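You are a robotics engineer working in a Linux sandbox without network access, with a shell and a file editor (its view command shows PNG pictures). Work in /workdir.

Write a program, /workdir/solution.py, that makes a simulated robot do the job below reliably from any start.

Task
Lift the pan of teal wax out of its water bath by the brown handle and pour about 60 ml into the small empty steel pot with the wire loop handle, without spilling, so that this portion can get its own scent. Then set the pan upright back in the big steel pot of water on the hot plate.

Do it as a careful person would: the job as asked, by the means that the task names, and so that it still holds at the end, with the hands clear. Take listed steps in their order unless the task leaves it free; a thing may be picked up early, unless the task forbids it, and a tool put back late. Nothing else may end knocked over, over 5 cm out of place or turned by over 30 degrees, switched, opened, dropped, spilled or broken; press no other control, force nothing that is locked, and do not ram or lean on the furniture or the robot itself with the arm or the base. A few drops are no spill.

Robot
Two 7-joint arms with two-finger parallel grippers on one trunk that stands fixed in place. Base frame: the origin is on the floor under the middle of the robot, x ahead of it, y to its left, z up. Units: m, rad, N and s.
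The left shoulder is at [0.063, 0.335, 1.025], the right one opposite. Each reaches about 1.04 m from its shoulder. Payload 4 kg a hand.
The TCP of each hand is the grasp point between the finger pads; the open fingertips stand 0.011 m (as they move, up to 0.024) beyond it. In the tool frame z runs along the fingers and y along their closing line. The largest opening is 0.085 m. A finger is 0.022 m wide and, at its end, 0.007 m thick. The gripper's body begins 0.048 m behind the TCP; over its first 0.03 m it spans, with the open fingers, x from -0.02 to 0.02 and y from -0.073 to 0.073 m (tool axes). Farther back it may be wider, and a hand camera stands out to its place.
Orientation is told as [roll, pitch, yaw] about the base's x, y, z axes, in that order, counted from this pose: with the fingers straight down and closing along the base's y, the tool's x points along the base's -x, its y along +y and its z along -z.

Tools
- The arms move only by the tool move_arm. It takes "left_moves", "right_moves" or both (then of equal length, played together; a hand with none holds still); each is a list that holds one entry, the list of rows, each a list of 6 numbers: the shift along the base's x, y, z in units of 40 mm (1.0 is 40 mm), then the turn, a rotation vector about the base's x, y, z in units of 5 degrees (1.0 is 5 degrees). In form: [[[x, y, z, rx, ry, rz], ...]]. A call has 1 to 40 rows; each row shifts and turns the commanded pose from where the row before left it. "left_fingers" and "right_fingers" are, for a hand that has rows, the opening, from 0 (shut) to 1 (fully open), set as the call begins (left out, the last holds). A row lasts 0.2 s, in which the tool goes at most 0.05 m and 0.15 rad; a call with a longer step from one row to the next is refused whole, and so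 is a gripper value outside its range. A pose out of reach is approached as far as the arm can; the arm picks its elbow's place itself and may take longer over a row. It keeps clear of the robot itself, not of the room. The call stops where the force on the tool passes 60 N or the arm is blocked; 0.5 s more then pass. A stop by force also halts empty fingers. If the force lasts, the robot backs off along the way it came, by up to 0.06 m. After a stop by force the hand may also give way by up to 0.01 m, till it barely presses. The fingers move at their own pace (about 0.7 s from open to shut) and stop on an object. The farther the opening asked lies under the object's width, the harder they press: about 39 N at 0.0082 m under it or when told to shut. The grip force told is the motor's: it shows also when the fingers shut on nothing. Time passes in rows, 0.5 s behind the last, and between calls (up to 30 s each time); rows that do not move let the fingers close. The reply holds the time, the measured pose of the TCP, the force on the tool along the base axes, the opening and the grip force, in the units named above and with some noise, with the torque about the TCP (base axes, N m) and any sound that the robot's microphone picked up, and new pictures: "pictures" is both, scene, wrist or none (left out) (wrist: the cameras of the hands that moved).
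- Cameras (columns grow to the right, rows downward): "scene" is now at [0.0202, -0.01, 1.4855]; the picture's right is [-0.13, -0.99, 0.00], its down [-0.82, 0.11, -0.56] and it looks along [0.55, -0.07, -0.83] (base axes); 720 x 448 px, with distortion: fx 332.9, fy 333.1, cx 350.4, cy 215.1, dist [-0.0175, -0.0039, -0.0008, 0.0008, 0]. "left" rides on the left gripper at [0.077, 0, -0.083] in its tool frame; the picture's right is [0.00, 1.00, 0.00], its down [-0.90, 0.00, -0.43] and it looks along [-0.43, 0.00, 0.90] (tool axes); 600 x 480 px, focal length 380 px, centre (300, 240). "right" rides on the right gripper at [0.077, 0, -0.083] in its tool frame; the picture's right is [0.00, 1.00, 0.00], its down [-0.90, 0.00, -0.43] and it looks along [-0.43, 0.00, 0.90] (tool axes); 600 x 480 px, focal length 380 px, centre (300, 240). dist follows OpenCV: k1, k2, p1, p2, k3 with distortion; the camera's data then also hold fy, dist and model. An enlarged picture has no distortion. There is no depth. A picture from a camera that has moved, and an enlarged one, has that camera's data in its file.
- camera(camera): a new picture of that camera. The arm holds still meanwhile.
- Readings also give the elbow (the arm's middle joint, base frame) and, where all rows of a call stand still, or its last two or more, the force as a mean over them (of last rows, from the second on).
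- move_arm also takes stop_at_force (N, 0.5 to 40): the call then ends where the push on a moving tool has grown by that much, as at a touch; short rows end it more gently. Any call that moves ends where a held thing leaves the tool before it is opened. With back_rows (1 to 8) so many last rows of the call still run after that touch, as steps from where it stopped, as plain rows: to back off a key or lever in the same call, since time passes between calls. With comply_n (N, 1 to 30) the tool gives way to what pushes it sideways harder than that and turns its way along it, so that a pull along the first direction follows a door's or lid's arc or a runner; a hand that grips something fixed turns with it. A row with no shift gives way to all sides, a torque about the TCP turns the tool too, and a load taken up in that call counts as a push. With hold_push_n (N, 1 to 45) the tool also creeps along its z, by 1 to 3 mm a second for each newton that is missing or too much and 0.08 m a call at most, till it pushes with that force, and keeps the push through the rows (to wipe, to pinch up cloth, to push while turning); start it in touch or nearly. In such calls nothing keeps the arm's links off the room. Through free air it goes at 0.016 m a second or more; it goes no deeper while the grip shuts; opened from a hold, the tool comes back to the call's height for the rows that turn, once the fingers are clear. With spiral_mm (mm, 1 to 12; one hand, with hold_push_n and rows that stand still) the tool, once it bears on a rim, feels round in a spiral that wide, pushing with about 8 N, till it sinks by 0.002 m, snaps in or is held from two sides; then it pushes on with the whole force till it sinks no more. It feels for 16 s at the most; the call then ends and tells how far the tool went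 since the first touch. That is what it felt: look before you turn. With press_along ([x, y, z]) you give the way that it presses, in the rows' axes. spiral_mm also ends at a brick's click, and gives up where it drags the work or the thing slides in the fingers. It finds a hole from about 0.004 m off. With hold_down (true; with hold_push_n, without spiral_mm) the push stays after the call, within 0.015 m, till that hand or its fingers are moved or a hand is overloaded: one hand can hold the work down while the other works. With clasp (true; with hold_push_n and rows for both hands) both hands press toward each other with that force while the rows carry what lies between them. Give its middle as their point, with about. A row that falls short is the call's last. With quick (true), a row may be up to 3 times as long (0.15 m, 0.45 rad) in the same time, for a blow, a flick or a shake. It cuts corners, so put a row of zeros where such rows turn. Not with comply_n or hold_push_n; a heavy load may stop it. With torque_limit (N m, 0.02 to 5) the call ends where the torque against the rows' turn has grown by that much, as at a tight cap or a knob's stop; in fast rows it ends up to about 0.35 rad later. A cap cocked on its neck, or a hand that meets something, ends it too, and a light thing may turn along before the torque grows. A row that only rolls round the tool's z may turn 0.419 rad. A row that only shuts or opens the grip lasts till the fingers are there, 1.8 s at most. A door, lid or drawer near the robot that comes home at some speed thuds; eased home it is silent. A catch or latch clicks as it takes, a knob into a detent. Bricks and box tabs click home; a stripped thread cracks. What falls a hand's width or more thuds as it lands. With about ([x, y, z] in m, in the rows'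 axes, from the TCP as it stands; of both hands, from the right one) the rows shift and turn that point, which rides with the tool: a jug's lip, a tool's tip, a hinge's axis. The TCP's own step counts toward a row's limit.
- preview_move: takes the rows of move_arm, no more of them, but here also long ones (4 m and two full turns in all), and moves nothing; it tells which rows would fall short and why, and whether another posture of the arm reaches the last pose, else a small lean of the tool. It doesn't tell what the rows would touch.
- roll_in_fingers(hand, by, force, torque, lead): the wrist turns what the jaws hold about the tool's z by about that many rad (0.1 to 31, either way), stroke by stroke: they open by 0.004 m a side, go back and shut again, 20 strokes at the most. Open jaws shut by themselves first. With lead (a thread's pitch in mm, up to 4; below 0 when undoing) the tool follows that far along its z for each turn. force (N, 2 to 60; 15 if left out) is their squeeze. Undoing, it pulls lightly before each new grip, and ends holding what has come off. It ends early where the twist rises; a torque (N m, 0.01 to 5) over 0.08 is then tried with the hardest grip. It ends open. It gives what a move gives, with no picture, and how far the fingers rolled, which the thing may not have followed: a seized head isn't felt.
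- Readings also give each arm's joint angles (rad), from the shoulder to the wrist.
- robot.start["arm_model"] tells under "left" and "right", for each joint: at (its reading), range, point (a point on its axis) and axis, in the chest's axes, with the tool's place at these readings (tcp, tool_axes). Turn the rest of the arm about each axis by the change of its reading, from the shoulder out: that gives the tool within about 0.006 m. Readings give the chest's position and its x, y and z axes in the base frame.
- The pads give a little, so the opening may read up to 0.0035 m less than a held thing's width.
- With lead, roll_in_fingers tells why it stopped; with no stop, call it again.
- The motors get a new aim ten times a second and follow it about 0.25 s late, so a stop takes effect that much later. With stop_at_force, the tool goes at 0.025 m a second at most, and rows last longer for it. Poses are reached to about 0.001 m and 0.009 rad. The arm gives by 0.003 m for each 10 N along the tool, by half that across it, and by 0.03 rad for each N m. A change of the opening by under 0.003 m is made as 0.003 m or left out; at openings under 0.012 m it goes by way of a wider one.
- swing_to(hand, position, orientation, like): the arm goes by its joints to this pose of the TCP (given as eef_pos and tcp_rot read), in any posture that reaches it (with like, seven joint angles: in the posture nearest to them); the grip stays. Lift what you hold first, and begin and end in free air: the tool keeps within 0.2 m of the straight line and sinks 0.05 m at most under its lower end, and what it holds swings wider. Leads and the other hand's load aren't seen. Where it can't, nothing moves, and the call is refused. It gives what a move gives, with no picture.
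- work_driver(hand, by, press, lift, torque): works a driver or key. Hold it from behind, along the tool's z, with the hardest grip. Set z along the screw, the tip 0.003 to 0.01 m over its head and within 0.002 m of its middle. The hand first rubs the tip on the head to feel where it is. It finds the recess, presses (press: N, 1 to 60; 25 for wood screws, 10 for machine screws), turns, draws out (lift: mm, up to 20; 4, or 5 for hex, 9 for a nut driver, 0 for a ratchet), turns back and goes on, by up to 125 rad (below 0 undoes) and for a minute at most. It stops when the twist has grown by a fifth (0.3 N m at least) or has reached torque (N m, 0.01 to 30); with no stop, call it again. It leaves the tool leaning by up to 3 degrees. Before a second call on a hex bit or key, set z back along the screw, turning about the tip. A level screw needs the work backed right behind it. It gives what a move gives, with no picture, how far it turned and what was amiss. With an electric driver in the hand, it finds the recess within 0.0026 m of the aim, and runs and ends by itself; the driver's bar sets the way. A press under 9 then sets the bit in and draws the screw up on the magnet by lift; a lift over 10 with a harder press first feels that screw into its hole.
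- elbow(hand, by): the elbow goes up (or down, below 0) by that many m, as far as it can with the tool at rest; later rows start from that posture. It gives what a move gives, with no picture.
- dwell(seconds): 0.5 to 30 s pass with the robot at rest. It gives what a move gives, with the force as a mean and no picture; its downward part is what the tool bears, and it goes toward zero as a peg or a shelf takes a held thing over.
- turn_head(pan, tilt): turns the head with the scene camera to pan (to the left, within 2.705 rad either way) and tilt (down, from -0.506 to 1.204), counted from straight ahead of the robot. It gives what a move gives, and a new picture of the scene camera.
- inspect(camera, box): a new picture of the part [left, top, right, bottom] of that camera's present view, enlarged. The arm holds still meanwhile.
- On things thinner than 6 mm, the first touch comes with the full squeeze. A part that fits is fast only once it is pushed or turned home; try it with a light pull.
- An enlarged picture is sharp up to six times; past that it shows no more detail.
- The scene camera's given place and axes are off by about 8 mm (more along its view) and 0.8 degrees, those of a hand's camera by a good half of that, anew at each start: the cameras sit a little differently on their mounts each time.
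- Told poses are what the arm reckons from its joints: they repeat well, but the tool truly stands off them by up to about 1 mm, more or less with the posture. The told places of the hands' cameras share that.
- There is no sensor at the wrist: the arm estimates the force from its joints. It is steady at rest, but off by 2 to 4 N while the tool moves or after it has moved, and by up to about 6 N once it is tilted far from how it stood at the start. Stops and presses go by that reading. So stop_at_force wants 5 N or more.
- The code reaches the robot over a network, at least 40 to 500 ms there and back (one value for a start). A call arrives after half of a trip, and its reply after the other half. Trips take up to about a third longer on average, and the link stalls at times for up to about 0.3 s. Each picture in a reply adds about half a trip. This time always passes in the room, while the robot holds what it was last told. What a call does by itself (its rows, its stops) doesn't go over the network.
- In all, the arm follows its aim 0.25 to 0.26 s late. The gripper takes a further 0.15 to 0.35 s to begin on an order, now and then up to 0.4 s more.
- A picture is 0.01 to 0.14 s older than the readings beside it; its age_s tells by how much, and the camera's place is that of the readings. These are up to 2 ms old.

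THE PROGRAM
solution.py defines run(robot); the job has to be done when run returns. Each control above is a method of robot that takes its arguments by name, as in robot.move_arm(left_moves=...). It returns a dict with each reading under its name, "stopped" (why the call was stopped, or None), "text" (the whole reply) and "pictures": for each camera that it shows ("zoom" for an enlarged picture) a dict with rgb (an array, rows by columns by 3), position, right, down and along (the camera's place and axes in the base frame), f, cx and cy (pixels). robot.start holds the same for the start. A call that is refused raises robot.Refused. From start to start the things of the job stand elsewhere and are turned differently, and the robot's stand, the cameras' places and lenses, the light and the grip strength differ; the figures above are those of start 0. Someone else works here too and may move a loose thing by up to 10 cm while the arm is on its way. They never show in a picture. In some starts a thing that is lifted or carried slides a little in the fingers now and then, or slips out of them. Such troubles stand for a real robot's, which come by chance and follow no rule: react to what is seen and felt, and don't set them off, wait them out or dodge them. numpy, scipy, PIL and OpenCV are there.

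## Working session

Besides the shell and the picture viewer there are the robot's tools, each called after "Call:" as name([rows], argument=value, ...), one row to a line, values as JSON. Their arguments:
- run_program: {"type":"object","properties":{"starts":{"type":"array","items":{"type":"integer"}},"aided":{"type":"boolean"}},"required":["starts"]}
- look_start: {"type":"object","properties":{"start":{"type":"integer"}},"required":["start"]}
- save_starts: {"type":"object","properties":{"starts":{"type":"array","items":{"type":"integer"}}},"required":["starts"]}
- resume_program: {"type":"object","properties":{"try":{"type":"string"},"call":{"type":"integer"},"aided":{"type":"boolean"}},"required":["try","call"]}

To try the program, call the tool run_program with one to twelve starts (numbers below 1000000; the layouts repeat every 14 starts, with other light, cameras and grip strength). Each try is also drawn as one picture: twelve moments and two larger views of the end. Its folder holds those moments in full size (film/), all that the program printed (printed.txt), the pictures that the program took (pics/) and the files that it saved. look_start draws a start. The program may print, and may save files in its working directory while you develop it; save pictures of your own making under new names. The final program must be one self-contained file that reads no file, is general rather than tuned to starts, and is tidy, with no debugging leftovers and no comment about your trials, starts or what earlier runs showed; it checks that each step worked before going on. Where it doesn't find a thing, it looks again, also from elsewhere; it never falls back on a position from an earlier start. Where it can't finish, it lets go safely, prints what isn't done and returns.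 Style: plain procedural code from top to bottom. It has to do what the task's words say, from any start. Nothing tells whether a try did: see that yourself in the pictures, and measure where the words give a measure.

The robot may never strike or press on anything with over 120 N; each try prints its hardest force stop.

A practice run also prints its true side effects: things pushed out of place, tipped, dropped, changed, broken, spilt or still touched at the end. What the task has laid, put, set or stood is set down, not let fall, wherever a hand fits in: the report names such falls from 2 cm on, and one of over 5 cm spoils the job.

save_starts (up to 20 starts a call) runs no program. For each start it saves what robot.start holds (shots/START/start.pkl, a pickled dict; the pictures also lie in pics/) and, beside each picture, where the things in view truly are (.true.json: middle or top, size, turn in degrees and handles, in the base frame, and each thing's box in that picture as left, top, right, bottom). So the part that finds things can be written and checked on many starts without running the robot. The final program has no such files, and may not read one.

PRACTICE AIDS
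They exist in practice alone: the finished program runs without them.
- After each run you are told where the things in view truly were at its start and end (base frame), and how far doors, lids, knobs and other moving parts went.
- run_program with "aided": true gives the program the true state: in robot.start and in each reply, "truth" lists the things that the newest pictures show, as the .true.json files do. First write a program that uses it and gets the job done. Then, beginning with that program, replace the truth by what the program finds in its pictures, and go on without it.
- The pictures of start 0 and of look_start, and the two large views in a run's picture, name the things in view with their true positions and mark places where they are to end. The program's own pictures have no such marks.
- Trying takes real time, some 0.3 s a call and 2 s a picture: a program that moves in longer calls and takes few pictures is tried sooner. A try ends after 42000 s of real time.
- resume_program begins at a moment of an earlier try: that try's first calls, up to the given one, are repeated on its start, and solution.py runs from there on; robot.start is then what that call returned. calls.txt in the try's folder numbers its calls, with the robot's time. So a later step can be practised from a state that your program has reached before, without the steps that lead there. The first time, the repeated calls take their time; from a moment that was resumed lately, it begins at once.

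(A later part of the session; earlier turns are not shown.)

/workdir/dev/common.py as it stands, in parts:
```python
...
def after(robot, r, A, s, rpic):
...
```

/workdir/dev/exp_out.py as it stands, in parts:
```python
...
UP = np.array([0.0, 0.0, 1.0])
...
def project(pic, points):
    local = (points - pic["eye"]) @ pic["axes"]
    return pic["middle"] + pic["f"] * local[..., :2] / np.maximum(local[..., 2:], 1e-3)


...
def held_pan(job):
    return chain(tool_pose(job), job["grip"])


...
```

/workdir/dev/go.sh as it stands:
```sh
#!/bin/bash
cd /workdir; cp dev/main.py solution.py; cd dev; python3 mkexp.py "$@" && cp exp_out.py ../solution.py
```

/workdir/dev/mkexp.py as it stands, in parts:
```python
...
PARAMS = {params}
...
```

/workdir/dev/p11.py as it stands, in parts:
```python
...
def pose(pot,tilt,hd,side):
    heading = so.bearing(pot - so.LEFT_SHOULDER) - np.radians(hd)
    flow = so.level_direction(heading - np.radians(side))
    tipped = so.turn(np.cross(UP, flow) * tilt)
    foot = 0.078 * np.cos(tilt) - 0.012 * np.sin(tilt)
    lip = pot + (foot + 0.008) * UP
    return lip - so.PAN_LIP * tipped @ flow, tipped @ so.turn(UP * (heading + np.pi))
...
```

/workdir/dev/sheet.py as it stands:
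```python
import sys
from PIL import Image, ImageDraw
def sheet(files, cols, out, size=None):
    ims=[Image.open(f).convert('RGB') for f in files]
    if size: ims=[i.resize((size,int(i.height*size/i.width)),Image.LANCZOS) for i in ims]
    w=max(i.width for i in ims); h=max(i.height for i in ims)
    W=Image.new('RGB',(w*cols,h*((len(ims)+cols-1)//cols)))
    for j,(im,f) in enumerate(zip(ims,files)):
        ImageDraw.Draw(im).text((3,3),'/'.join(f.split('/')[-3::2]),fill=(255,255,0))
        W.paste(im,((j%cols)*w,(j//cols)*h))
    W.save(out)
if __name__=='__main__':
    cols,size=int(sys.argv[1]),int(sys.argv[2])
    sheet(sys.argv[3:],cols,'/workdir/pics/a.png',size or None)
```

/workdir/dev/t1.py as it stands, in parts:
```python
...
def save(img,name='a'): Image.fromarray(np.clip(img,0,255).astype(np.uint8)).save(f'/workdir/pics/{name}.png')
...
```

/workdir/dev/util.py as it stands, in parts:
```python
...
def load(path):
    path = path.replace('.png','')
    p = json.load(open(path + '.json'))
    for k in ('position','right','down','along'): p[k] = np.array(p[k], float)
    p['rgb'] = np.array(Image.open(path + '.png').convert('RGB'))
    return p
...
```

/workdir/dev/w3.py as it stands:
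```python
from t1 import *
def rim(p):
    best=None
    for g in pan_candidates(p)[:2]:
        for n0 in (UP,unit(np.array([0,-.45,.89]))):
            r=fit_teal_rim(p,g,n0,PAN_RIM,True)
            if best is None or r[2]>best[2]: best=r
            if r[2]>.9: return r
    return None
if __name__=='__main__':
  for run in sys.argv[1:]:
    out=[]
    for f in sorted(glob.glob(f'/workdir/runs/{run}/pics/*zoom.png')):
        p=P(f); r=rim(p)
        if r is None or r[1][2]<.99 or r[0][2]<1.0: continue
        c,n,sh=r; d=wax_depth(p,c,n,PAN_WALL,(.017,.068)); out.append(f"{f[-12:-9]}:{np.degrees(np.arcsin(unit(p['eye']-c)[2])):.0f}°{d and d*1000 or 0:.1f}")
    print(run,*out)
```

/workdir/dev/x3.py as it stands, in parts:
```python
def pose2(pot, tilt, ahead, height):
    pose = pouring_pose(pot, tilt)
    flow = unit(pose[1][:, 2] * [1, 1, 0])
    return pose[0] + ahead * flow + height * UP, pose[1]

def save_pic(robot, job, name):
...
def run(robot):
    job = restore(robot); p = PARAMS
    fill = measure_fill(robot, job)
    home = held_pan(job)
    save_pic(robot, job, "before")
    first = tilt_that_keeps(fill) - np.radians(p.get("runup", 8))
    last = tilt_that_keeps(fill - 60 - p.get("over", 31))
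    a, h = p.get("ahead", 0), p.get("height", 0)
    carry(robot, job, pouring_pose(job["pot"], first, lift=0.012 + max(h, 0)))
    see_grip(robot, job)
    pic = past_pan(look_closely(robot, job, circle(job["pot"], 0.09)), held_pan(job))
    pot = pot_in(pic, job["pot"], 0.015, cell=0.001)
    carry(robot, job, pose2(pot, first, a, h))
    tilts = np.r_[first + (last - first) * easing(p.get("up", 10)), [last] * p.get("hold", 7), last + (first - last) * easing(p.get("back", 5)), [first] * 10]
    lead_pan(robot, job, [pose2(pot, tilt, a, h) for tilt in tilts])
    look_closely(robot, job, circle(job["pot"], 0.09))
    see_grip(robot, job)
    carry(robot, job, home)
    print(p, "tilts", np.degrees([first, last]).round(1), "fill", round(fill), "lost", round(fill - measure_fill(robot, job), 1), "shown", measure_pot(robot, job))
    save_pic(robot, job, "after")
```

View /workdir/pics/a.png

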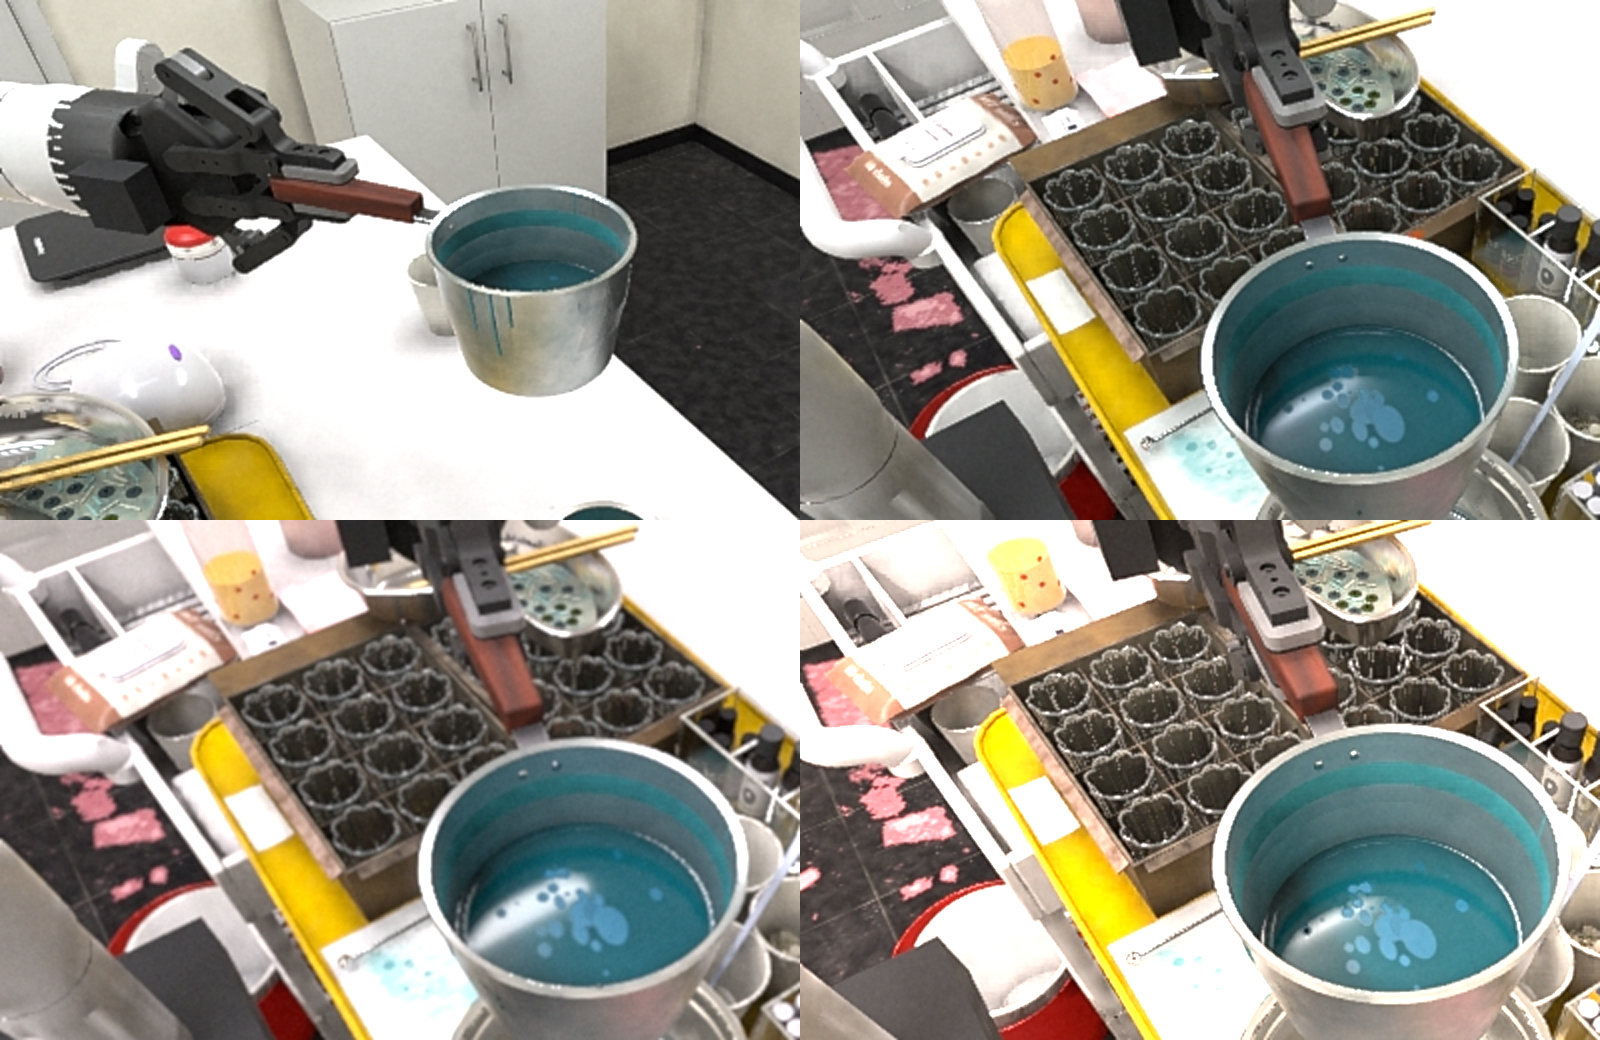

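```bash
cd /workdir; sed -i "s/pot=re.findall(r'ring \\\\\[(\[^\\\\\]\]\*)\\\\\]',t)\[1\].split()/pot=re.findall(r'ring \\\\[([^\\\\]]*)\\\\]',t[:t.index('depth')])[-1].split()/" dev/mkexp.py; grep -n "pot=" dev/mkexp.py; dev/go.sh 017_start45 x3.py 'dict(height=0.04)'; grep -n '"pot": np' solution.py
```

```text
10:bath=re.search(r'bath \[([^\]]*)\]',t).group(1).split(); pot=re.findall(r'ring \[([^\]]*)\]',t[:t.index('depth')])[-1].split()
830:           "bath": np.array([0.3362, -0.0294, 1.0188]), "pot": np.array([0.89, 0.188, 0.9278])}
```

Call:
resume_program(try="017_start45", call=22)

```text
start 45: the program ran to its end; ended at 76 s after 20 calls; force stops 0; side effects: wax pan is still touched; picture: runs/019_start45/film.png
truly, at the start (base frame, m): wax pan middle [0.345, 0.041, 0.998], turned 76.0 degrees; melting pot middle [0.893, 0.147, 0.909], turned -81.0 degrees; water bath top [0.331, -0.028, 0.953], turned -90.0 degrees; steel pot middle [0.331, -0.028, 0.987], turned -90.0 degrees; hot plate middle [0.331, -0.028, 0.915], turned -90.0 degrees; glue stick middle [0.469, -0.065, 0.927], turned -23.0 degrees; glue stick middle [0.469, -0.079, 0.923], turned -42.0 degrees; glue stick middle [0.469, -0.051, 0.924], turned -3.0 degrees; glue stick middle [0.483, -0.084, 0.925], turned -17.0 degrees; flower glass middle [0.436, 0.28, 0.913], turned -87.0 degrees; glue stick middle [0.483, -0.07, 0.925], turned -9.0 degrees; flower glass middle [0.379, 0.279, 0.913], turned -52.0 degrees; glue stick middle [0.469, -0.036, 0.924], turned -57.0 degrees; glue stick middle [0.483, -0.056, 0.925], turned -51.0 degrees; glue stick middle [0.483, -0.041, 0.927], turned -56.0 degrees; glue stick middle [0.497, -0.079, 0.927], turned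 -69.0 degrees
truly, at the end (base frame, m): wax pan middle [0.836, 0.277, 1.146], turned 129.0 degrees; melting pot middle [0.893, 0.147, 0.909], turned -81.0 degrees; water bath top [0.331, -0.028, 0.953], turned -90.0 degrees; used wick tab middle [0.61, 0.428, 0.958], turned -90.0 degrees; used wick tab middle [0.597, 0.394, 0.958], turned -90.0 degrees; used wick tab middle [0.587, 0.385, 0.958], turned -90.0 degrees; used wick tab middle [0.589, 0.408, 0.958], turned -90.0 degrees; dye bottle cap middle [0.641, 0.221, 0.932], turned -55.0 degrees; used wick tab middle [0.593, 0.44, 0.958], turned -90.0 degrees; used wick tab middle [0.574, 0.387, 0.958], turned -90.0 degrees; used wick tab middle [0.57, 0.401, 0.958], turned -90.0 degrees; chopstick middle [0.579, 0.467, 0.975], turned -30.0 degrees; flower glass middle [0.621, 0.335, 0.913], turned -67.0 degrees; used wick tab middle [0.572, 0.417, 0.958], turned -90.0 degrees; chopstick middle [0.568, 0.458, 0.974], turned -28.0 degrees; flower glass middle [0.618, 0.394, 0.913], turned -76.0 degrees
{'height': 0.04} tilts [23.3 40.2] fill 335 lost 79.8 shown 78.30524515315757
```

```bash
cd /workdir; cat runs/019_start45/dbg.txt; cat > dev/drops.py <<'E'
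from t1 import *
ims=[]
for r in sys.argv[1:]:
    d=glob.glob(f'/workdir/runs/{r}*')[0]; a=np.load(d+'/before.npy').astype(np.float32); b=np.load(d+'/after.npy').astype(np.float32); m=np.load(d+'/mask.npy')
    f=lambda x: np.log(x.mean(-1)+10)
    dog=lambda x: cv2.GaussianBlur(x,(0,0),1.5)-cv2.GaussianBlur(x,(0,0),6)
    diff=dog(f(b)-f(a)); edges=cv2.dilate((np.abs(dog(f(a)))>.03).astype(np.uint8),np.ones((7,7)))>0
    mask=np.zeros(a.shape[:2],np.uint8); cv2.fillConvexPoly(mask,m.astype(np.int32),1); mask=cv2.dilate(mask,np.ones((41,41)))>0
    v=np.abs(diff)*~(mask|edges); n=((v==ndimage.maximum_filter(v,7))&(v>.015)).sum()
    print(r,'marks',n,'area',(v>.015).sum())
    im=np.clip(b+(diff*1500)[...,None]*~(mask|edges)[...,None],0,255).astype(np.uint8); cv2.putText(im,f'{r} {n}',(5,20),0,.7,(255,0,0),2); ims.append(cv2.resize(im,(450,360),interpolation=cv2.INTER_AREA))
while len(ims)%3: ims.append(0*ims[0])
save(np.vstack([np.hstack(ims[i:i+3]) for i in range(0,len(ims),3)]))
E
cd dev; python3 drops.py 019; ls ../runs/019_start45/pics | grep png
```

```text
   grip 50.0 [ 11.8 -15.2  -4.3] [ 3.3  3.  -0.2] 0.99 [ -0.4 -13.3 138.1]
   grip 53.3 [ 0.1 -0.  -0.2] [0. 0. 0.] 0.98 [ -0.4 -13.5 138.1]
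      depth 0.03149999999999992 el 30
   grip 53.3 [ 0.  0. -0.] [-0. -0.  0.] 0.99 [ -0.4 -13.5 138.1]
      depth 0.031399999999999914 el 30
   grip 57.6 [ 1.3 -4.4  0.8] [-0.2  0.1 -0.5] 0.98 [ -1.7 -11.  141.7]
   ring [0.892  0.187  0.9278] 0.7 True
   grip 67.1 [-0.   0.4 -0.1] [-0.1  0.   0.1] 0.99 [ -1.5 -11.2 141.5]
   grip 73.1 [-1.5  3.2 -1.7] [-0.   0.1  0.4] 0.98 [ -0.6 -12.9 138.1]
      depth 0.040499999999999856 el 30
   grip 73.1 [-0. -0. -0.] [ 0.  0. -0.] 0.99 [ -0.6 -13.  138.1]
      depth 0.04129999999999985 el 30
   grip 73.1 [-0.  0.  0.] [-0.  0.  0.] 0.98 [ -0.6 -13.  138. ]
      depth 0.04129999999999985 el 30
   pot [0.8918 0.187  0.9279] 0.88 0.030399999999999924
019 marks 115 area 4516
031_right.png
032_zoom.png
034_zoom.png
035_zoom.png
036_zoom.png
039_zoom.png
040_zoom.png
044_zoom.png
045_zoom.png
049_zoom.png
050_zoom.png
051_zoom.png
052_zoom.png
053_zoom.png
```

View /workdir/pics/a.png

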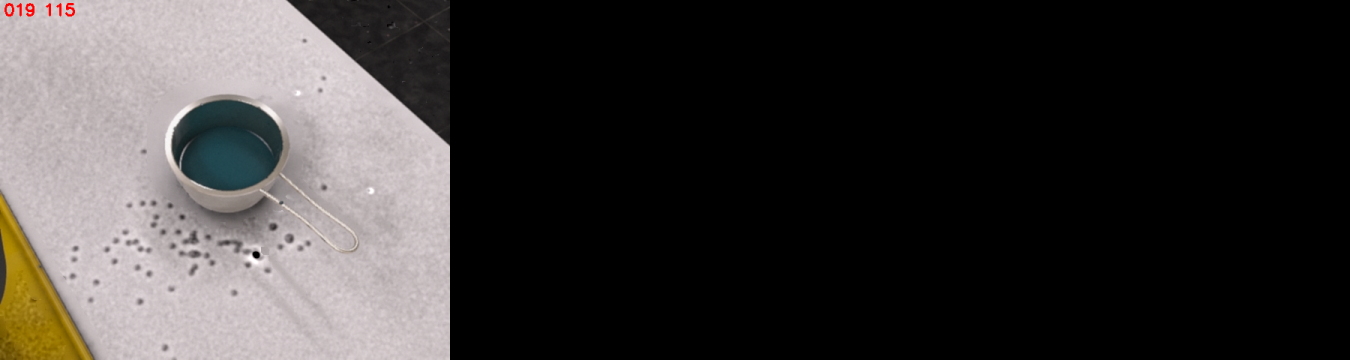

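```bash
cd /workdir/dev; head -5 ../runs/018_start45/dbg.txt; ls ../runs/018_start45/pics | grep png | tr '\n' ' '; cat ../runs/018_start45/calls.txt | tail -12 | tr '\n' '|'; echo;  cat ../runs/019_start45/calls.txt | sed -n '18,32p' | tr '\n' '|'; python3 w4.py 017_start45/pics/030_zoom 018_start45/pics/034_zoom 019_start45/pics/034_zoom 019_start45/pics/050_zoom; cp ../pics/a.png ../pics/b.png; python3 sheet.py 3 500 /workdir/runs/017_start45/pics/030_zoom.png /workdir/runs/018_start45/pics/034_zoom.png /workdir/runs/019_start45/pics/034_zoom.png
```

```text
   grip 49.3 [ 18.6 -10.6  -4.9] [3.  2.7 3.1] 0.94 [  7.7 -13.8 138.9]
   grip 52.6 [-0.2 -1.  -0.1] [ 0.2  0.4 -0.3] 0.98 [  6.9 -13.8 139.5]
      depth 0.029899999999999923 el 30
   grip 52.6 [-0. -0.  0.] [-0.  0. -0.] 0.99 [  6.8 -13.8 139.5]
      depth 0.029899999999999923 el 30
030_right.png 031_zoom.png 033_zoom.png 034_zoom.png 035_zoom.png 038_zoom.png 039_zoom.png 20 41.7 s move_arm|21 41.9 s camera|22 49.3 s move_arm|23 49.5 s camera|24 49.9 s inspect|25 52.6 s dwell|26 52.9 s inspect|27 53.4 s inspect|28 54.0 s inspect|29 56.7 s move_arm|30 56.9 s inspect|31 57.4 s inspect|
18 37.0 s move_arm|19 37.3 s inspect|20 41.7 s move_arm|21 41.9 s camera|22 50.0 s move_arm|23 50.2 s camera|24 50.6 s inspect|25 53.3 s dwell|26 53.6 s inspect|27 54.1 s inspect|28 54.7 s inspect|29 57.6 s move_arm|30 57.9 s inspect|31 58.4 s inspect|32 59.9 s move_arm|
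```

View /workdir/pics/a.png

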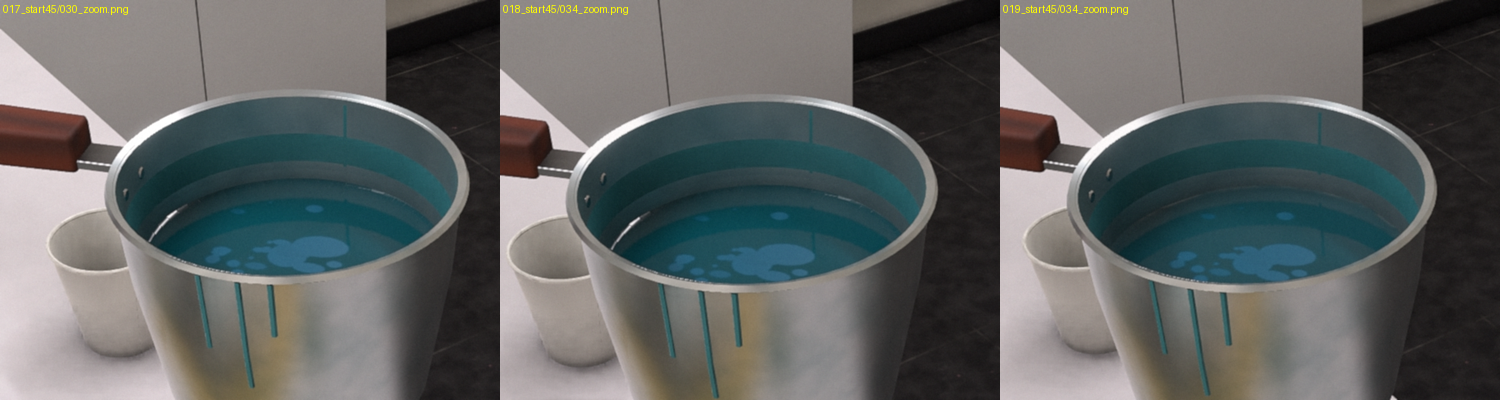

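View /workdir/pics/b.png

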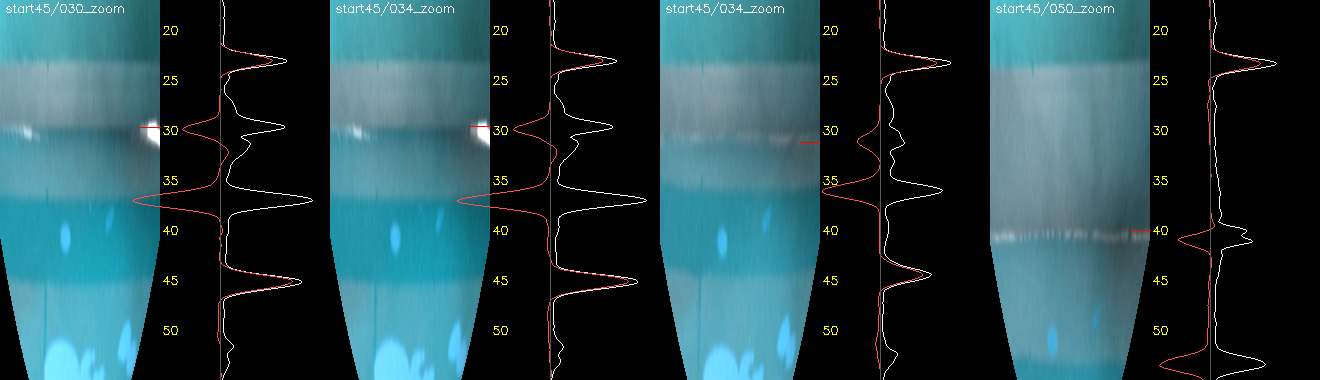

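```bash
cd /workdir/dev; python3 - <<'E'
from w4 import *
ims=[]
for n in ('018_start45/pics/034_zoom','019_start45/pics/034_zoom','017_start45/pics/046_zoom','019_start45/pics/050_zoom'):
    p=P(n); c,nn,sh=rim(p); print(n,c,nn,sh); u,v=project(p,c).astype(int)
    ims.append(cv2.resize(p['rgb'][v-130:v+130,max(u-230,0):max(u-230,0)+460],None,fx=1.7,fy=1.7,interpolation=cv2.INTER_CUBIC)*1.6)
save(np.vstack([np.hstack(ims[:2]),np.hstack(ims[2:])]))
E
```

```text
018_start45/pics/034_zoom [0.8847 0.2362 1.1765] [-0.0017  0.0006  1.    ] 0.9888888888888889
019_start45/pics/034_zoom [0.8782 0.2324 1.1773] [0.0025 0.0033 1.    ] 0.9888888888888889
017_start45/pics/046_zoom [0.872 0.241 1.177] [ 0.0001 -0.0095  1.    ] 1.0
019_start45/pics/050_zoom [0.877  0.2362 1.1751] [0.0083 0.0019 1.    ] 0.9888888888888889
```

View /workdir/pics/a.png

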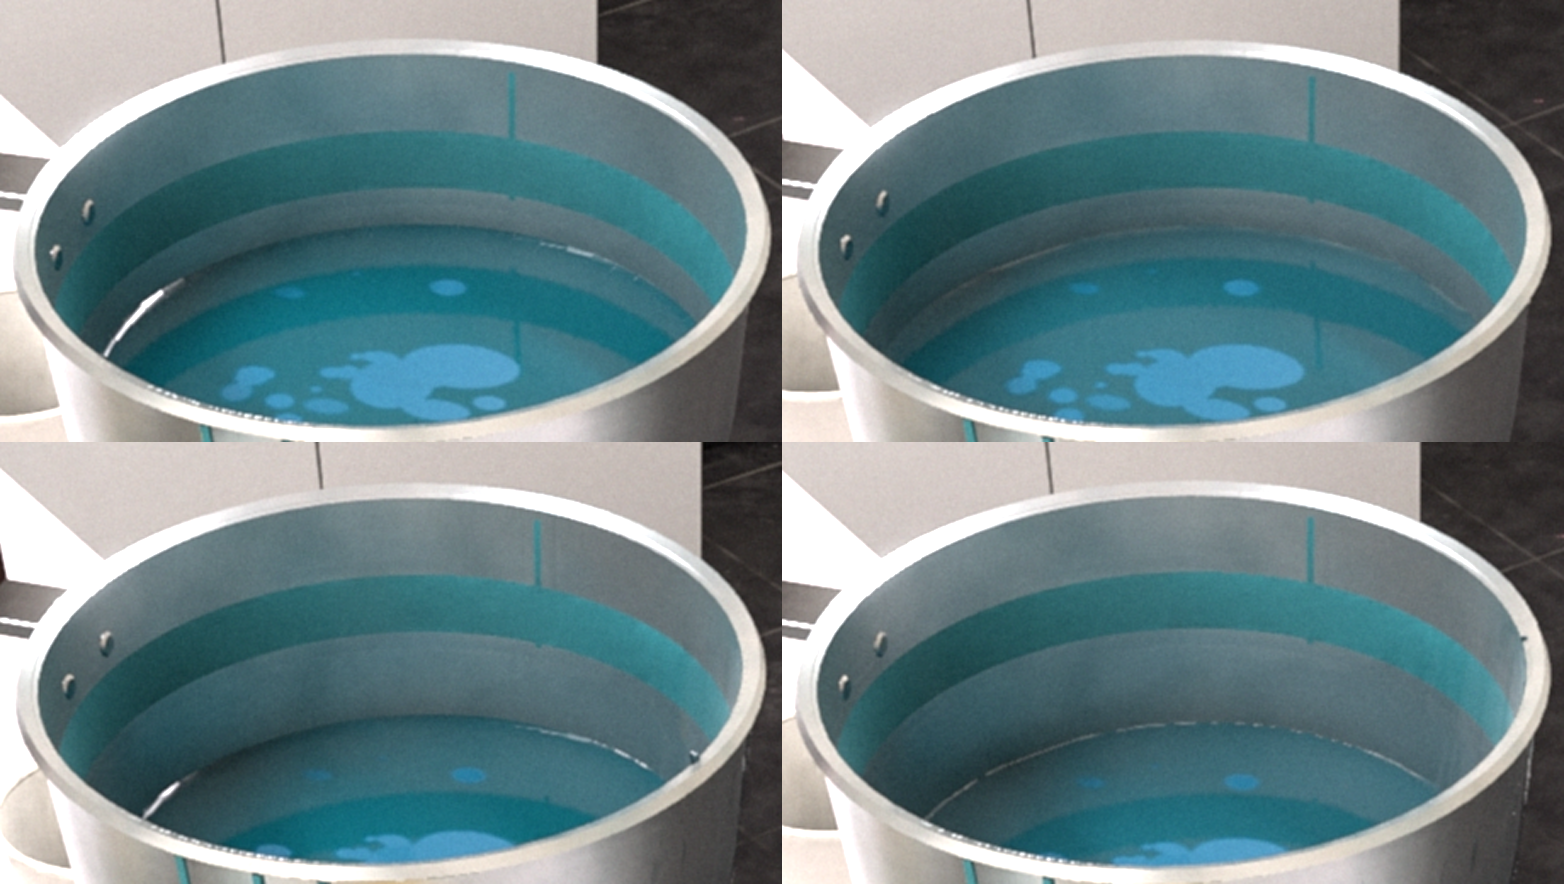

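```bash
cd /workdir; sed -i 's/    fill = measure_fill(robot, job)\n    home/XX/' dev/x3.py; python3 - <<'E'
s=open('/workdir/dev/x3.py').read()
s=s.replace("    home = held_pan(job)\n","    home = held_pan(job); print('read', round(fill)); fill = p.get('fill', 348)\n")
open('/workdir/dev/x3.py','w').write(s)
E
dev/go.sh 017_start45 x3.py 'dict()'
```

```text
(no output)
```

Call:
resume_program(try="017_start45", call=22)

```text
start 45: the program ran to its end; ended at 75 s after 19 calls; force stops 0; side effects: wax pan is still touched; picture: runs/020_start45/film.png
truly, at the start (base frame, m): wax pan middle [0.345, 0.041, 0.998], turned 76.0 degrees; melting pot middle [0.893, 0.147, 0.909], turned -81.0 degrees; water bath top [0.331, -0.028, 0.953], turned -90.0 degrees; steel pot middle [0.331, -0.028, 0.987], turned -90.0 degrees; hot plate middle [0.331, -0.028, 0.915], turned -90.0 degrees; glue stick middle [0.469, -0.065, 0.927], turned -23.0 degrees; glue stick middle [0.469, -0.079, 0.923], turned -42.0 degrees; glue stick middle [0.469, -0.051, 0.924], turned -3.0 degrees; glue stick middle [0.483, -0.084, 0.925], turned -17.0 degrees; flower glass middle [0.436, 0.28, 0.913], turned -87.0 degrees; glue stick middle [0.483, -0.07, 0.925], turned -9.0 degrees; flower glass middle [0.379, 0.279, 0.913], turned -52.0 degrees; glue stick middle [0.469, -0.036, 0.924], turned -57.0 degrees; glue stick middle [0.483, -0.056, 0.925], turned -51.0 degrees; glue stick middle [0.483, -0.041, 0.927], turned -56.0 degrees; glue stick middle [0.497, -0.079, 0.927], turned -69.0 degrees
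truly, at the end (base frame, m): wax pan middle [0.838, 0.274, 1.145], turned 129.0 degrees; melting pot middle [0.893, 0.147, 0.909], turned -81.0 degrees; water bath top [0.331, -0.028, 0.953], turned -90.0 degrees; used wick tab middle [0.61, 0.428, 0.958], turned -90.0 degrees; used wick tab middle [0.597, 0.394, 0.958], turned -90.0 degrees; used wick tab middle [0.587, 0.385, 0.958], turned -90.0 degrees; used wick tab middle [0.589, 0.408, 0.958], turned -90.0 degrees; used wick tab middle [0.593, 0.44, 0.958], turned -90.0 degrees; used wick tab middle [0.574, 0.387, 0.958], turned -90.0 degrees; dye bottle cap middle [0.641, 0.221, 0.932], turned -55.0 degrees; chopstick middle [0.579, 0.467, 0.975], turned -30.0 degrees; used wick tab middle [0.57, 0.401, 0.958], turned -90.0 degrees; used wick tab middle [0.572, 0.417, 0.958], turned -90.0 degrees; flower glass middle [0.621, 0.335, 0.913], turned -67.0 degrees; chopstick middle [0.568, 0.458, 0.974], turned -28.0 degrees; flower glass middle [0.618, 0.394, 0.913], turned -76.0 degrees
read 343
{} tilts [21.9 38.9] fill 348 lost 69.1 shown 62.14122344435899
```

```bash
cd /workdir/dev; cat ../runs/020_start45/dbg.txt | grep -E "depth|grip 50|pot"; sed -n '21,23p' ../runs/020_start45/calls.txt;  python3 w4.py 020_start45/pics/034_zoom 020_start45/pics/035_zoom 020_start45/pics/049_zoom 020_start45/pics/050_zoom; cp ../pics/a.png ../pics/b.png; python3 drops.py 019 020; python3 -c "
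from PIL import Image
a=Image.open('/workdir/pics/a.png');b=Image.open('/workdir/pics/b.png');c=Image.new('RGB',(1350,740));c.paste(a,(0,0));c.paste(b,(0,360));c.save('/workdir/pics/a.png')"
```

```text
   grip 50.0 [ 13.9 -16.4  -4.5] [3.3 3.1 0.2] 0.97 [  0.4 -13.5 140.3]
      depth 0.03049999999999992 el 30
      depth 0.03049999999999992 el 30
      depth 0.03819999999999987 el 30
      depth 0.038299999999999876 el 30
   pot [0.8918 0.187  0.928 ] 0.91 0.03359999999999991
21 41.9 s camera
22 50.0 s move_arm
23 50.2 s camera
019 marks 115 area 4516
020 marks 96 area 3651
```

View /workdir/pics/a.png

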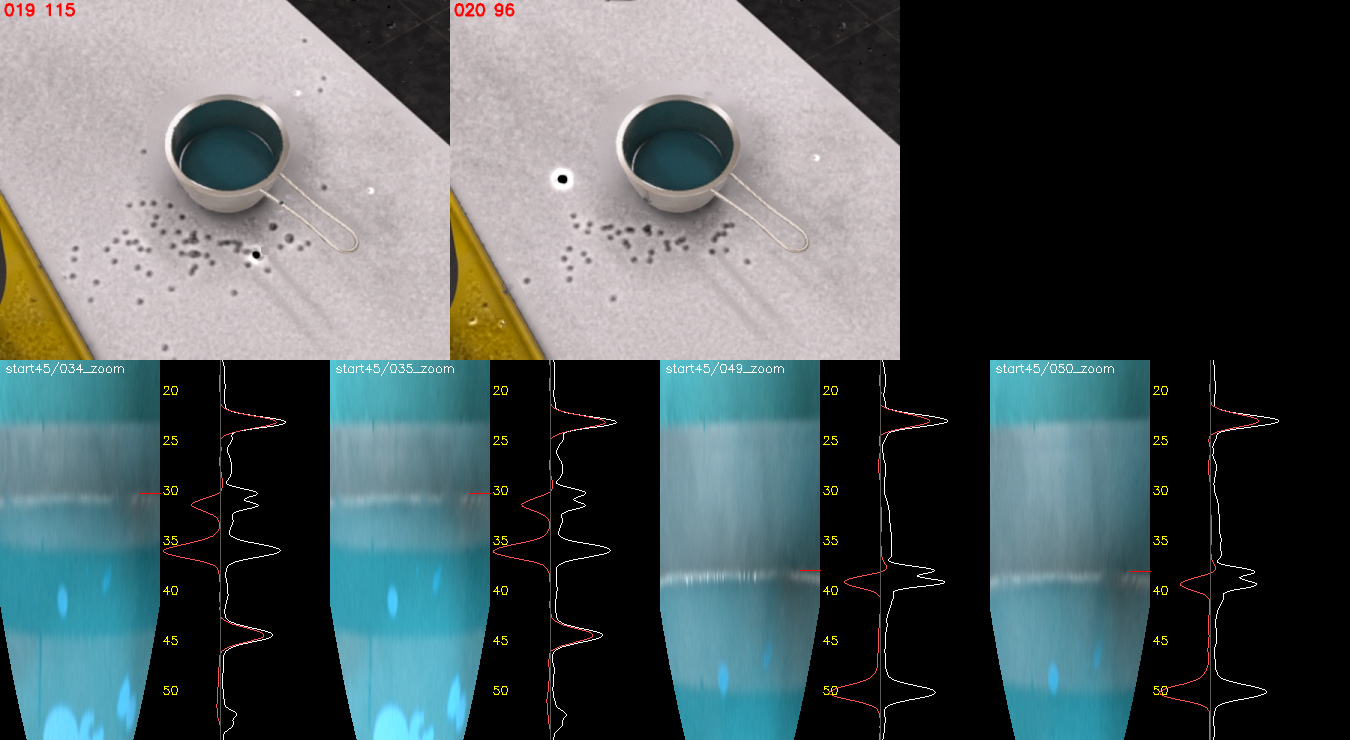

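```bash
cd /workdir; python3 - <<'E'
s=open('/workdir/dev/x3.py').read()
s=s.replace("""    return pose[0] + ahead * flow + height * UP, pose[1]
""","""    if PARAMS.get("low"):
        now = 0.078 * np.cos(tilt) - 0.012 * np.sin(tilt) + 0.008
        height = min(0, (0.05 + ahead + PARAMS["low"]) / np.tan(tilt + np.radians(8)) - now)
    return pose[0] + ahead * flow + height * UP, pose[1]
""")
open('/workdir/dev/x3.py','w').write(s)
E
dev/go.sh 017_start45 x3.py 'dict(low=0.008, ahead=-0.015)'
```

```text
(no output)
```

Call:
resume_program(try="017_start45", call=22)

```text
start 45: the program ran to its end; ended at 75 s after 19 calls; force stops 0; side effects: wax pan is still touched; picture: runs/021_start45/film.png
truly, at the start (base frame, m): wax pan middle [0.345, 0.041, 0.998], turned 76.0 degrees; melting pot middle [0.893, 0.147, 0.909], turned -81.0 degrees; water bath top [0.331, -0.028, 0.953], turned -90.0 degrees; steel pot middle [0.331, -0.028, 0.987], turned -90.0 degrees; hot plate middle [0.331, -0.028, 0.915], turned -90.0 degrees; glue stick middle [0.469, -0.065, 0.927], turned -23.0 degrees; glue stick middle [0.469, -0.079, 0.923], turned -42.0 degrees; glue stick middle [0.469, -0.051, 0.924], turned -3.0 degrees; glue stick middle [0.483, -0.084, 0.925], turned -17.0 degrees; flower glass middle [0.436, 0.28, 0.913], turned -87.0 degrees; glue stick middle [0.483, -0.07, 0.925], turned -9.0 degrees; flower glass middle [0.379, 0.279, 0.913], turned -52.0 degrees; glue stick middle [0.469, -0.036, 0.924], turned -57.0 degrees; glue stick middle [0.483, -0.056, 0.925], turned -51.0 degrees; glue stick middle [0.483, -0.041, 0.927], turned -56.0 degrees; glue stick middle [0.497, -0.079, 0.927], turned -69.0 degrees
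truly, at the end (base frame, m): wax pan middle [0.831, 0.274, 1.145], turned 125.0 degrees; melting pot middle [0.893, 0.147, 0.909], turned -81.0 degrees; water bath top [0.331, -0.028, 0.953], turned -90.0 degrees; used wick tab middle [0.61, 0.428, 0.958], turned -90.0 degrees; used wick tab middle [0.597, 0.394, 0.958], turned -90.0 degrees; used wick tab middle [0.587, 0.385, 0.958], turned -90.0 degrees; used wick tab middle [0.589, 0.408, 0.958], turned -90.0 degrees; used wick tab middle [0.593, 0.44, 0.958], turned -90.0 degrees; used wick tab middle [0.574, 0.387, 0.958], turned -90.0 degrees; chopstick middle [0.579, 0.467, 0.975], turned -30.0 degrees; used wick tab middle [0.57, 0.401, 0.958], turned -90.0 degrees; dye bottle cap middle [0.641, 0.221, 0.932], turned -55.0 degrees; used wick tab middle [0.572, 0.417, 0.958], turned -90.0 degrees; flower glass middle [0.621, 0.335, 0.913], turned -67.0 degrees; chopstick middle [0.568, 0.458, 0.974], turned -28.0 degrees; flower glass middle [0.618, 0.394, 0.913], turned -76.0 degrees
read 342
{'low': 0.008, 'ahead': -0.015} tilts [21.9 38.9] fill 348 lost 70.3 shown 63.629274419047846
```

```bash
cd /workdir; dev/go.sh 017_start45 x3.py 'dict(up=20, over=17, hold=12)'
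```

```text
(no output)
```

Call:
resume_program(try="017_start45", call=22)

```text
start 45: the program ran to its end; ended at 79 s after 20 calls; force stops 0; side effects: wax pan is still touched; picture: runs/022_start45/film.png
truly, at the start (base frame, m): wax pan middle [0.345, 0.041, 0.998], turned 76.0 degrees; melting pot middle [0.893, 0.147, 0.909], turned -81.0 degrees; water bath top [0.331, -0.028, 0.953], turned -90.0 degrees; steel pot middle [0.331, -0.028, 0.987], turned -90.0 degrees; hot plate middle [0.331, -0.028, 0.915], turned -90.0 degrees; glue stick middle [0.469, -0.065, 0.927], turned -23.0 degrees; glue stick middle [0.469, -0.079, 0.923], turned -42.0 degrees; glue stick middle [0.469, -0.051, 0.924], turned -3.0 degrees; glue stick middle [0.483, -0.084, 0.925], turned -17.0 degrees; flower glass middle [0.436, 0.28, 0.913], turned -87.0 degrees; glue stick middle [0.483, -0.07, 0.925], turned -9.0 degrees; flower glass middle [0.379, 0.279, 0.913], turned -52.0 degrees; glue stick middle [0.469, -0.036, 0.924], turned -57.0 degrees; glue stick middle [0.483, -0.056, 0.925], turned -51.0 degrees; glue stick middle [0.483, -0.041, 0.927], turned -56.0 degrees; glue stick middle [0.497, -0.079, 0.927], turned -69.0 degrees
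truly, at the end (base frame, m): wax pan middle [0.833, 0.275, 1.146], turned 127.0 degrees; melting pot middle [0.893, 0.147, 0.909], turned -81.0 degrees; water bath top [0.331, -0.028, 0.953], turned -90.0 degrees; used wick tab middle [0.61, 0.428, 0.958], turned -90.0 degrees; used wick tab middle [0.597, 0.394, 0.958], turned -90.0 degrees; used wick tab middle [0.587, 0.385, 0.958], turned -90.0 degrees; used wick tab middle [0.589, 0.408, 0.958], turned -90.0 degrees; used wick tab middle [0.593, 0.44, 0.958], turned -90.0 degrees; used wick tab middle [0.574, 0.387, 0.958], turned -90.0 degrees; dye bottle cap middle [0.641, 0.221, 0.932], turned -55.0 degrees; used wick tab middle [0.57, 0.401, 0.958], turned -90.0 degrees; chopstick middle [0.579, 0.467, 0.975], turned -30.0 degrees; flower glass middle [0.621, 0.335, 0.913], turned -67.0 degrees; used wick tab middle [0.572, 0.417, 0.958], turned -90.0 degrees; chopstick middle [0.568, 0.458, 0.974], turned -28.0 degrees; flower glass middle [0.618, 0.394, 0.913], turned -76.0 degrees
read 341
{'up': 20, 'over': 17, 'hold': 12} tilts [21.9 37.6] fill 348 lost 62.2 shown 56.27106600766325
```

```bash
cd /workdir; dev/go.sh 017_start45 x3.py 'dict(ahead=0.014)'
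```

```text
(no output)
```

Call:
resume_program(try="017_start45", call=22)

```text
start 45: the program ran to its end; ended at 75 s after 19 calls; force stops 0; side effects: spilled 8 ml or g; wax pan is still touched; something was spilt; picture: runs/023_start45/film.png
truly, at the start (base frame, m): wax pan middle [0.345, 0.041, 0.998], turned 76.0 degrees; melting pot middle [0.893, 0.147, 0.909], turned -81.0 degrees; water bath top [0.331, -0.028, 0.953], turned -90.0 degrees; steel pot middle [0.331, -0.028, 0.987], turned -90.0 degrees; hot plate middle [0.331, -0.028, 0.915], turned -90.0 degrees; glue stick middle [0.469, -0.065, 0.927], turned -23.0 degrees; glue stick middle [0.469, -0.079, 0.923], turned -42.0 degrees; glue stick middle [0.469, -0.051, 0.924], turned -3.0 degrees; glue stick middle [0.483, -0.084, 0.925], turned -17.0 degrees; flower glass middle [0.436, 0.28, 0.913], turned -87.0 degrees; glue stick middle [0.483, -0.07, 0.925], turned -9.0 degrees; flower glass middle [0.379, 0.279, 0.913], turned -52.0 degrees; glue stick middle [0.469, -0.036, 0.924], turned -57.0 degrees; glue stick middle [0.483, -0.056, 0.925], turned -51.0 degrees; glue stick middle [0.483, -0.041, 0.927], turned -56.0 degrees; glue stick middle [0.497, -0.079, 0.927], turned -69.0 degrees
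truly, at the end (base frame, m): wax pan middle [0.842, 0.278, 1.145], turned 133.0 degrees; melting pot middle [0.893, 0.147, 0.909], turned -81.0 degrees; water bath top [0.331, -0.028, 0.953], turned -90.0 degrees; used wick tab middle [0.61, 0.428, 0.958], turned -90.0 degrees; used wick tab middle [0.597, 0.394, 0.958], turned -90.0 degrees; used wick tab middle [0.587, 0.385, 0.958], turned -90.0 degrees; used wick tab middle [0.589, 0.408, 0.958], turned -90.0 degrees; dye bottle cap middle [0.641, 0.221, 0.932], turned -55.0 degrees; used wick tab middle [0.574, 0.387, 0.958], turned -90.0 degrees; used wick tab middle [0.593, 0.44, 0.958], turned -90.0 degrees; used wick tab middle [0.57, 0.401, 0.958], turned -90.0 degrees; flower glass middle [0.621, 0.335, 0.913], turned -67.0 degrees; chopstick middle [0.579, 0.467, 0.975], turned -30.0 degrees; used wick tab middle [0.572, 0.417, 0.958], turned -90.0 degrees; flower glass middle [0.623, 0.277, 0.913], turned -79.0 degrees; flower glass middle [0.618, 0.394, 0.913], turned -76.0 degrees
read 337
{'ahead': 0.014} tilts [21.9 38.9] fill 348 lost 71.9 shown 57.24034591225586
```

```bash
cd /workdir/dev; python3 drops.py 019 020 021 022 023
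```

```text
019 marks 115 area 4516
020 marks 96 area 3651
021 marks 72 area 2246
022 marks 118 area 3667
023 marks 166 area 11760
```

View /workdir/pics/a.png

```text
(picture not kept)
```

```bash
cd /workdir; dev/go.sh 017_start45 x3.py 'dict(ahead=-0.016)'
```

```text
(no output)
```

Call:
resume_program(try="017_start45", call=22)

```text
start 45: the program ran to its end; ended at 76 s after 20 calls; force stops 0; side effects: wax pan is still touched; picture: runs/024_start45/film.png
truly, at the start (base frame, m): wax pan middle [0.345, 0.041, 0.998], turned 76.0 degrees; melting pot middle [0.893, 0.147, 0.909], turned -81.0 degrees; water bath top [0.331, -0.028, 0.953], turned -90.0 degrees; steel pot middle [0.331, -0.028, 0.987], turned -90.0 degrees; hot plate middle [0.331, -0.028, 0.915], turned -90.0 degrees; glue stick middle [0.469, -0.065, 0.927], turned -23.0 degrees; glue stick middle [0.469, -0.079, 0.923], turned -42.0 degrees; glue stick middle [0.469, -0.051, 0.924], turned -3.0 degrees; glue stick middle [0.483, -0.084, 0.925], turned -17.0 degrees; flower glass middle [0.436, 0.28, 0.913], turned -87.0 degrees; glue stick middle [0.483, -0.07, 0.925], turned -9.0 degrees; flower glass middle [0.379, 0.279, 0.913], turned -52.0 degrees; glue stick middle [0.469, -0.036, 0.924], turned -57.0 degrees; glue stick middle [0.483, -0.056, 0.925], turned -51.0 degrees; glue stick middle [0.483, -0.041, 0.927], turned -56.0 degrees; glue stick middle [0.497, -0.079, 0.927], turned -69.0 degrees
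truly, at the end (base frame, m): wax pan middle [0.834, 0.275, 1.145], turned 127.0 degrees; melting pot middle [0.893, 0.147, 0.909], turned -81.0 degrees; water bath top [0.331, -0.028, 0.953], turned -90.0 degrees; used wick tab middle [0.61, 0.428, 0.958], turned -90.0 degrees; used wick tab middle [0.597, 0.394, 0.958], turned -90.0 degrees; used wick tab middle [0.587, 0.385, 0.958], turned -90.0 degrees; used wick tab middle [0.589, 0.408, 0.958], turned -90.0 degrees; used wick tab middle [0.593, 0.44, 0.958], turned -90.0 degrees; used wick tab middle [0.574, 0.387, 0.958], turned -90.0 degrees; dye bottle cap middle [0.641, 0.221, 0.932], turned -55.0 degrees; chopstick middle [0.579, 0.467, 0.975], turned -30.0 degrees; used wick tab middle [0.57, 0.401, 0.958], turned -90.0 degrees; used wick tab middle [0.572, 0.417, 0.958], turned -90.0 degrees; flower glass middle [0.621, 0.335, 0.913], turned -67.0 degrees; chopstick middle [0.568, 0.458, 0.974], turned -28.0 degrees; flower glass middle [0.618, 0.394, 0.913], turned -76.0 degrees
read 342
{'ahead': -0.016} tilts [21.9 38.9] fill 348 lost 78.2 shown 63.13234185801168
```

```bash
cd /workdir; dev/go.sh 017_start45 x3.py 'dict(ahead=-0.028)'
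```

```text
(no output)
```

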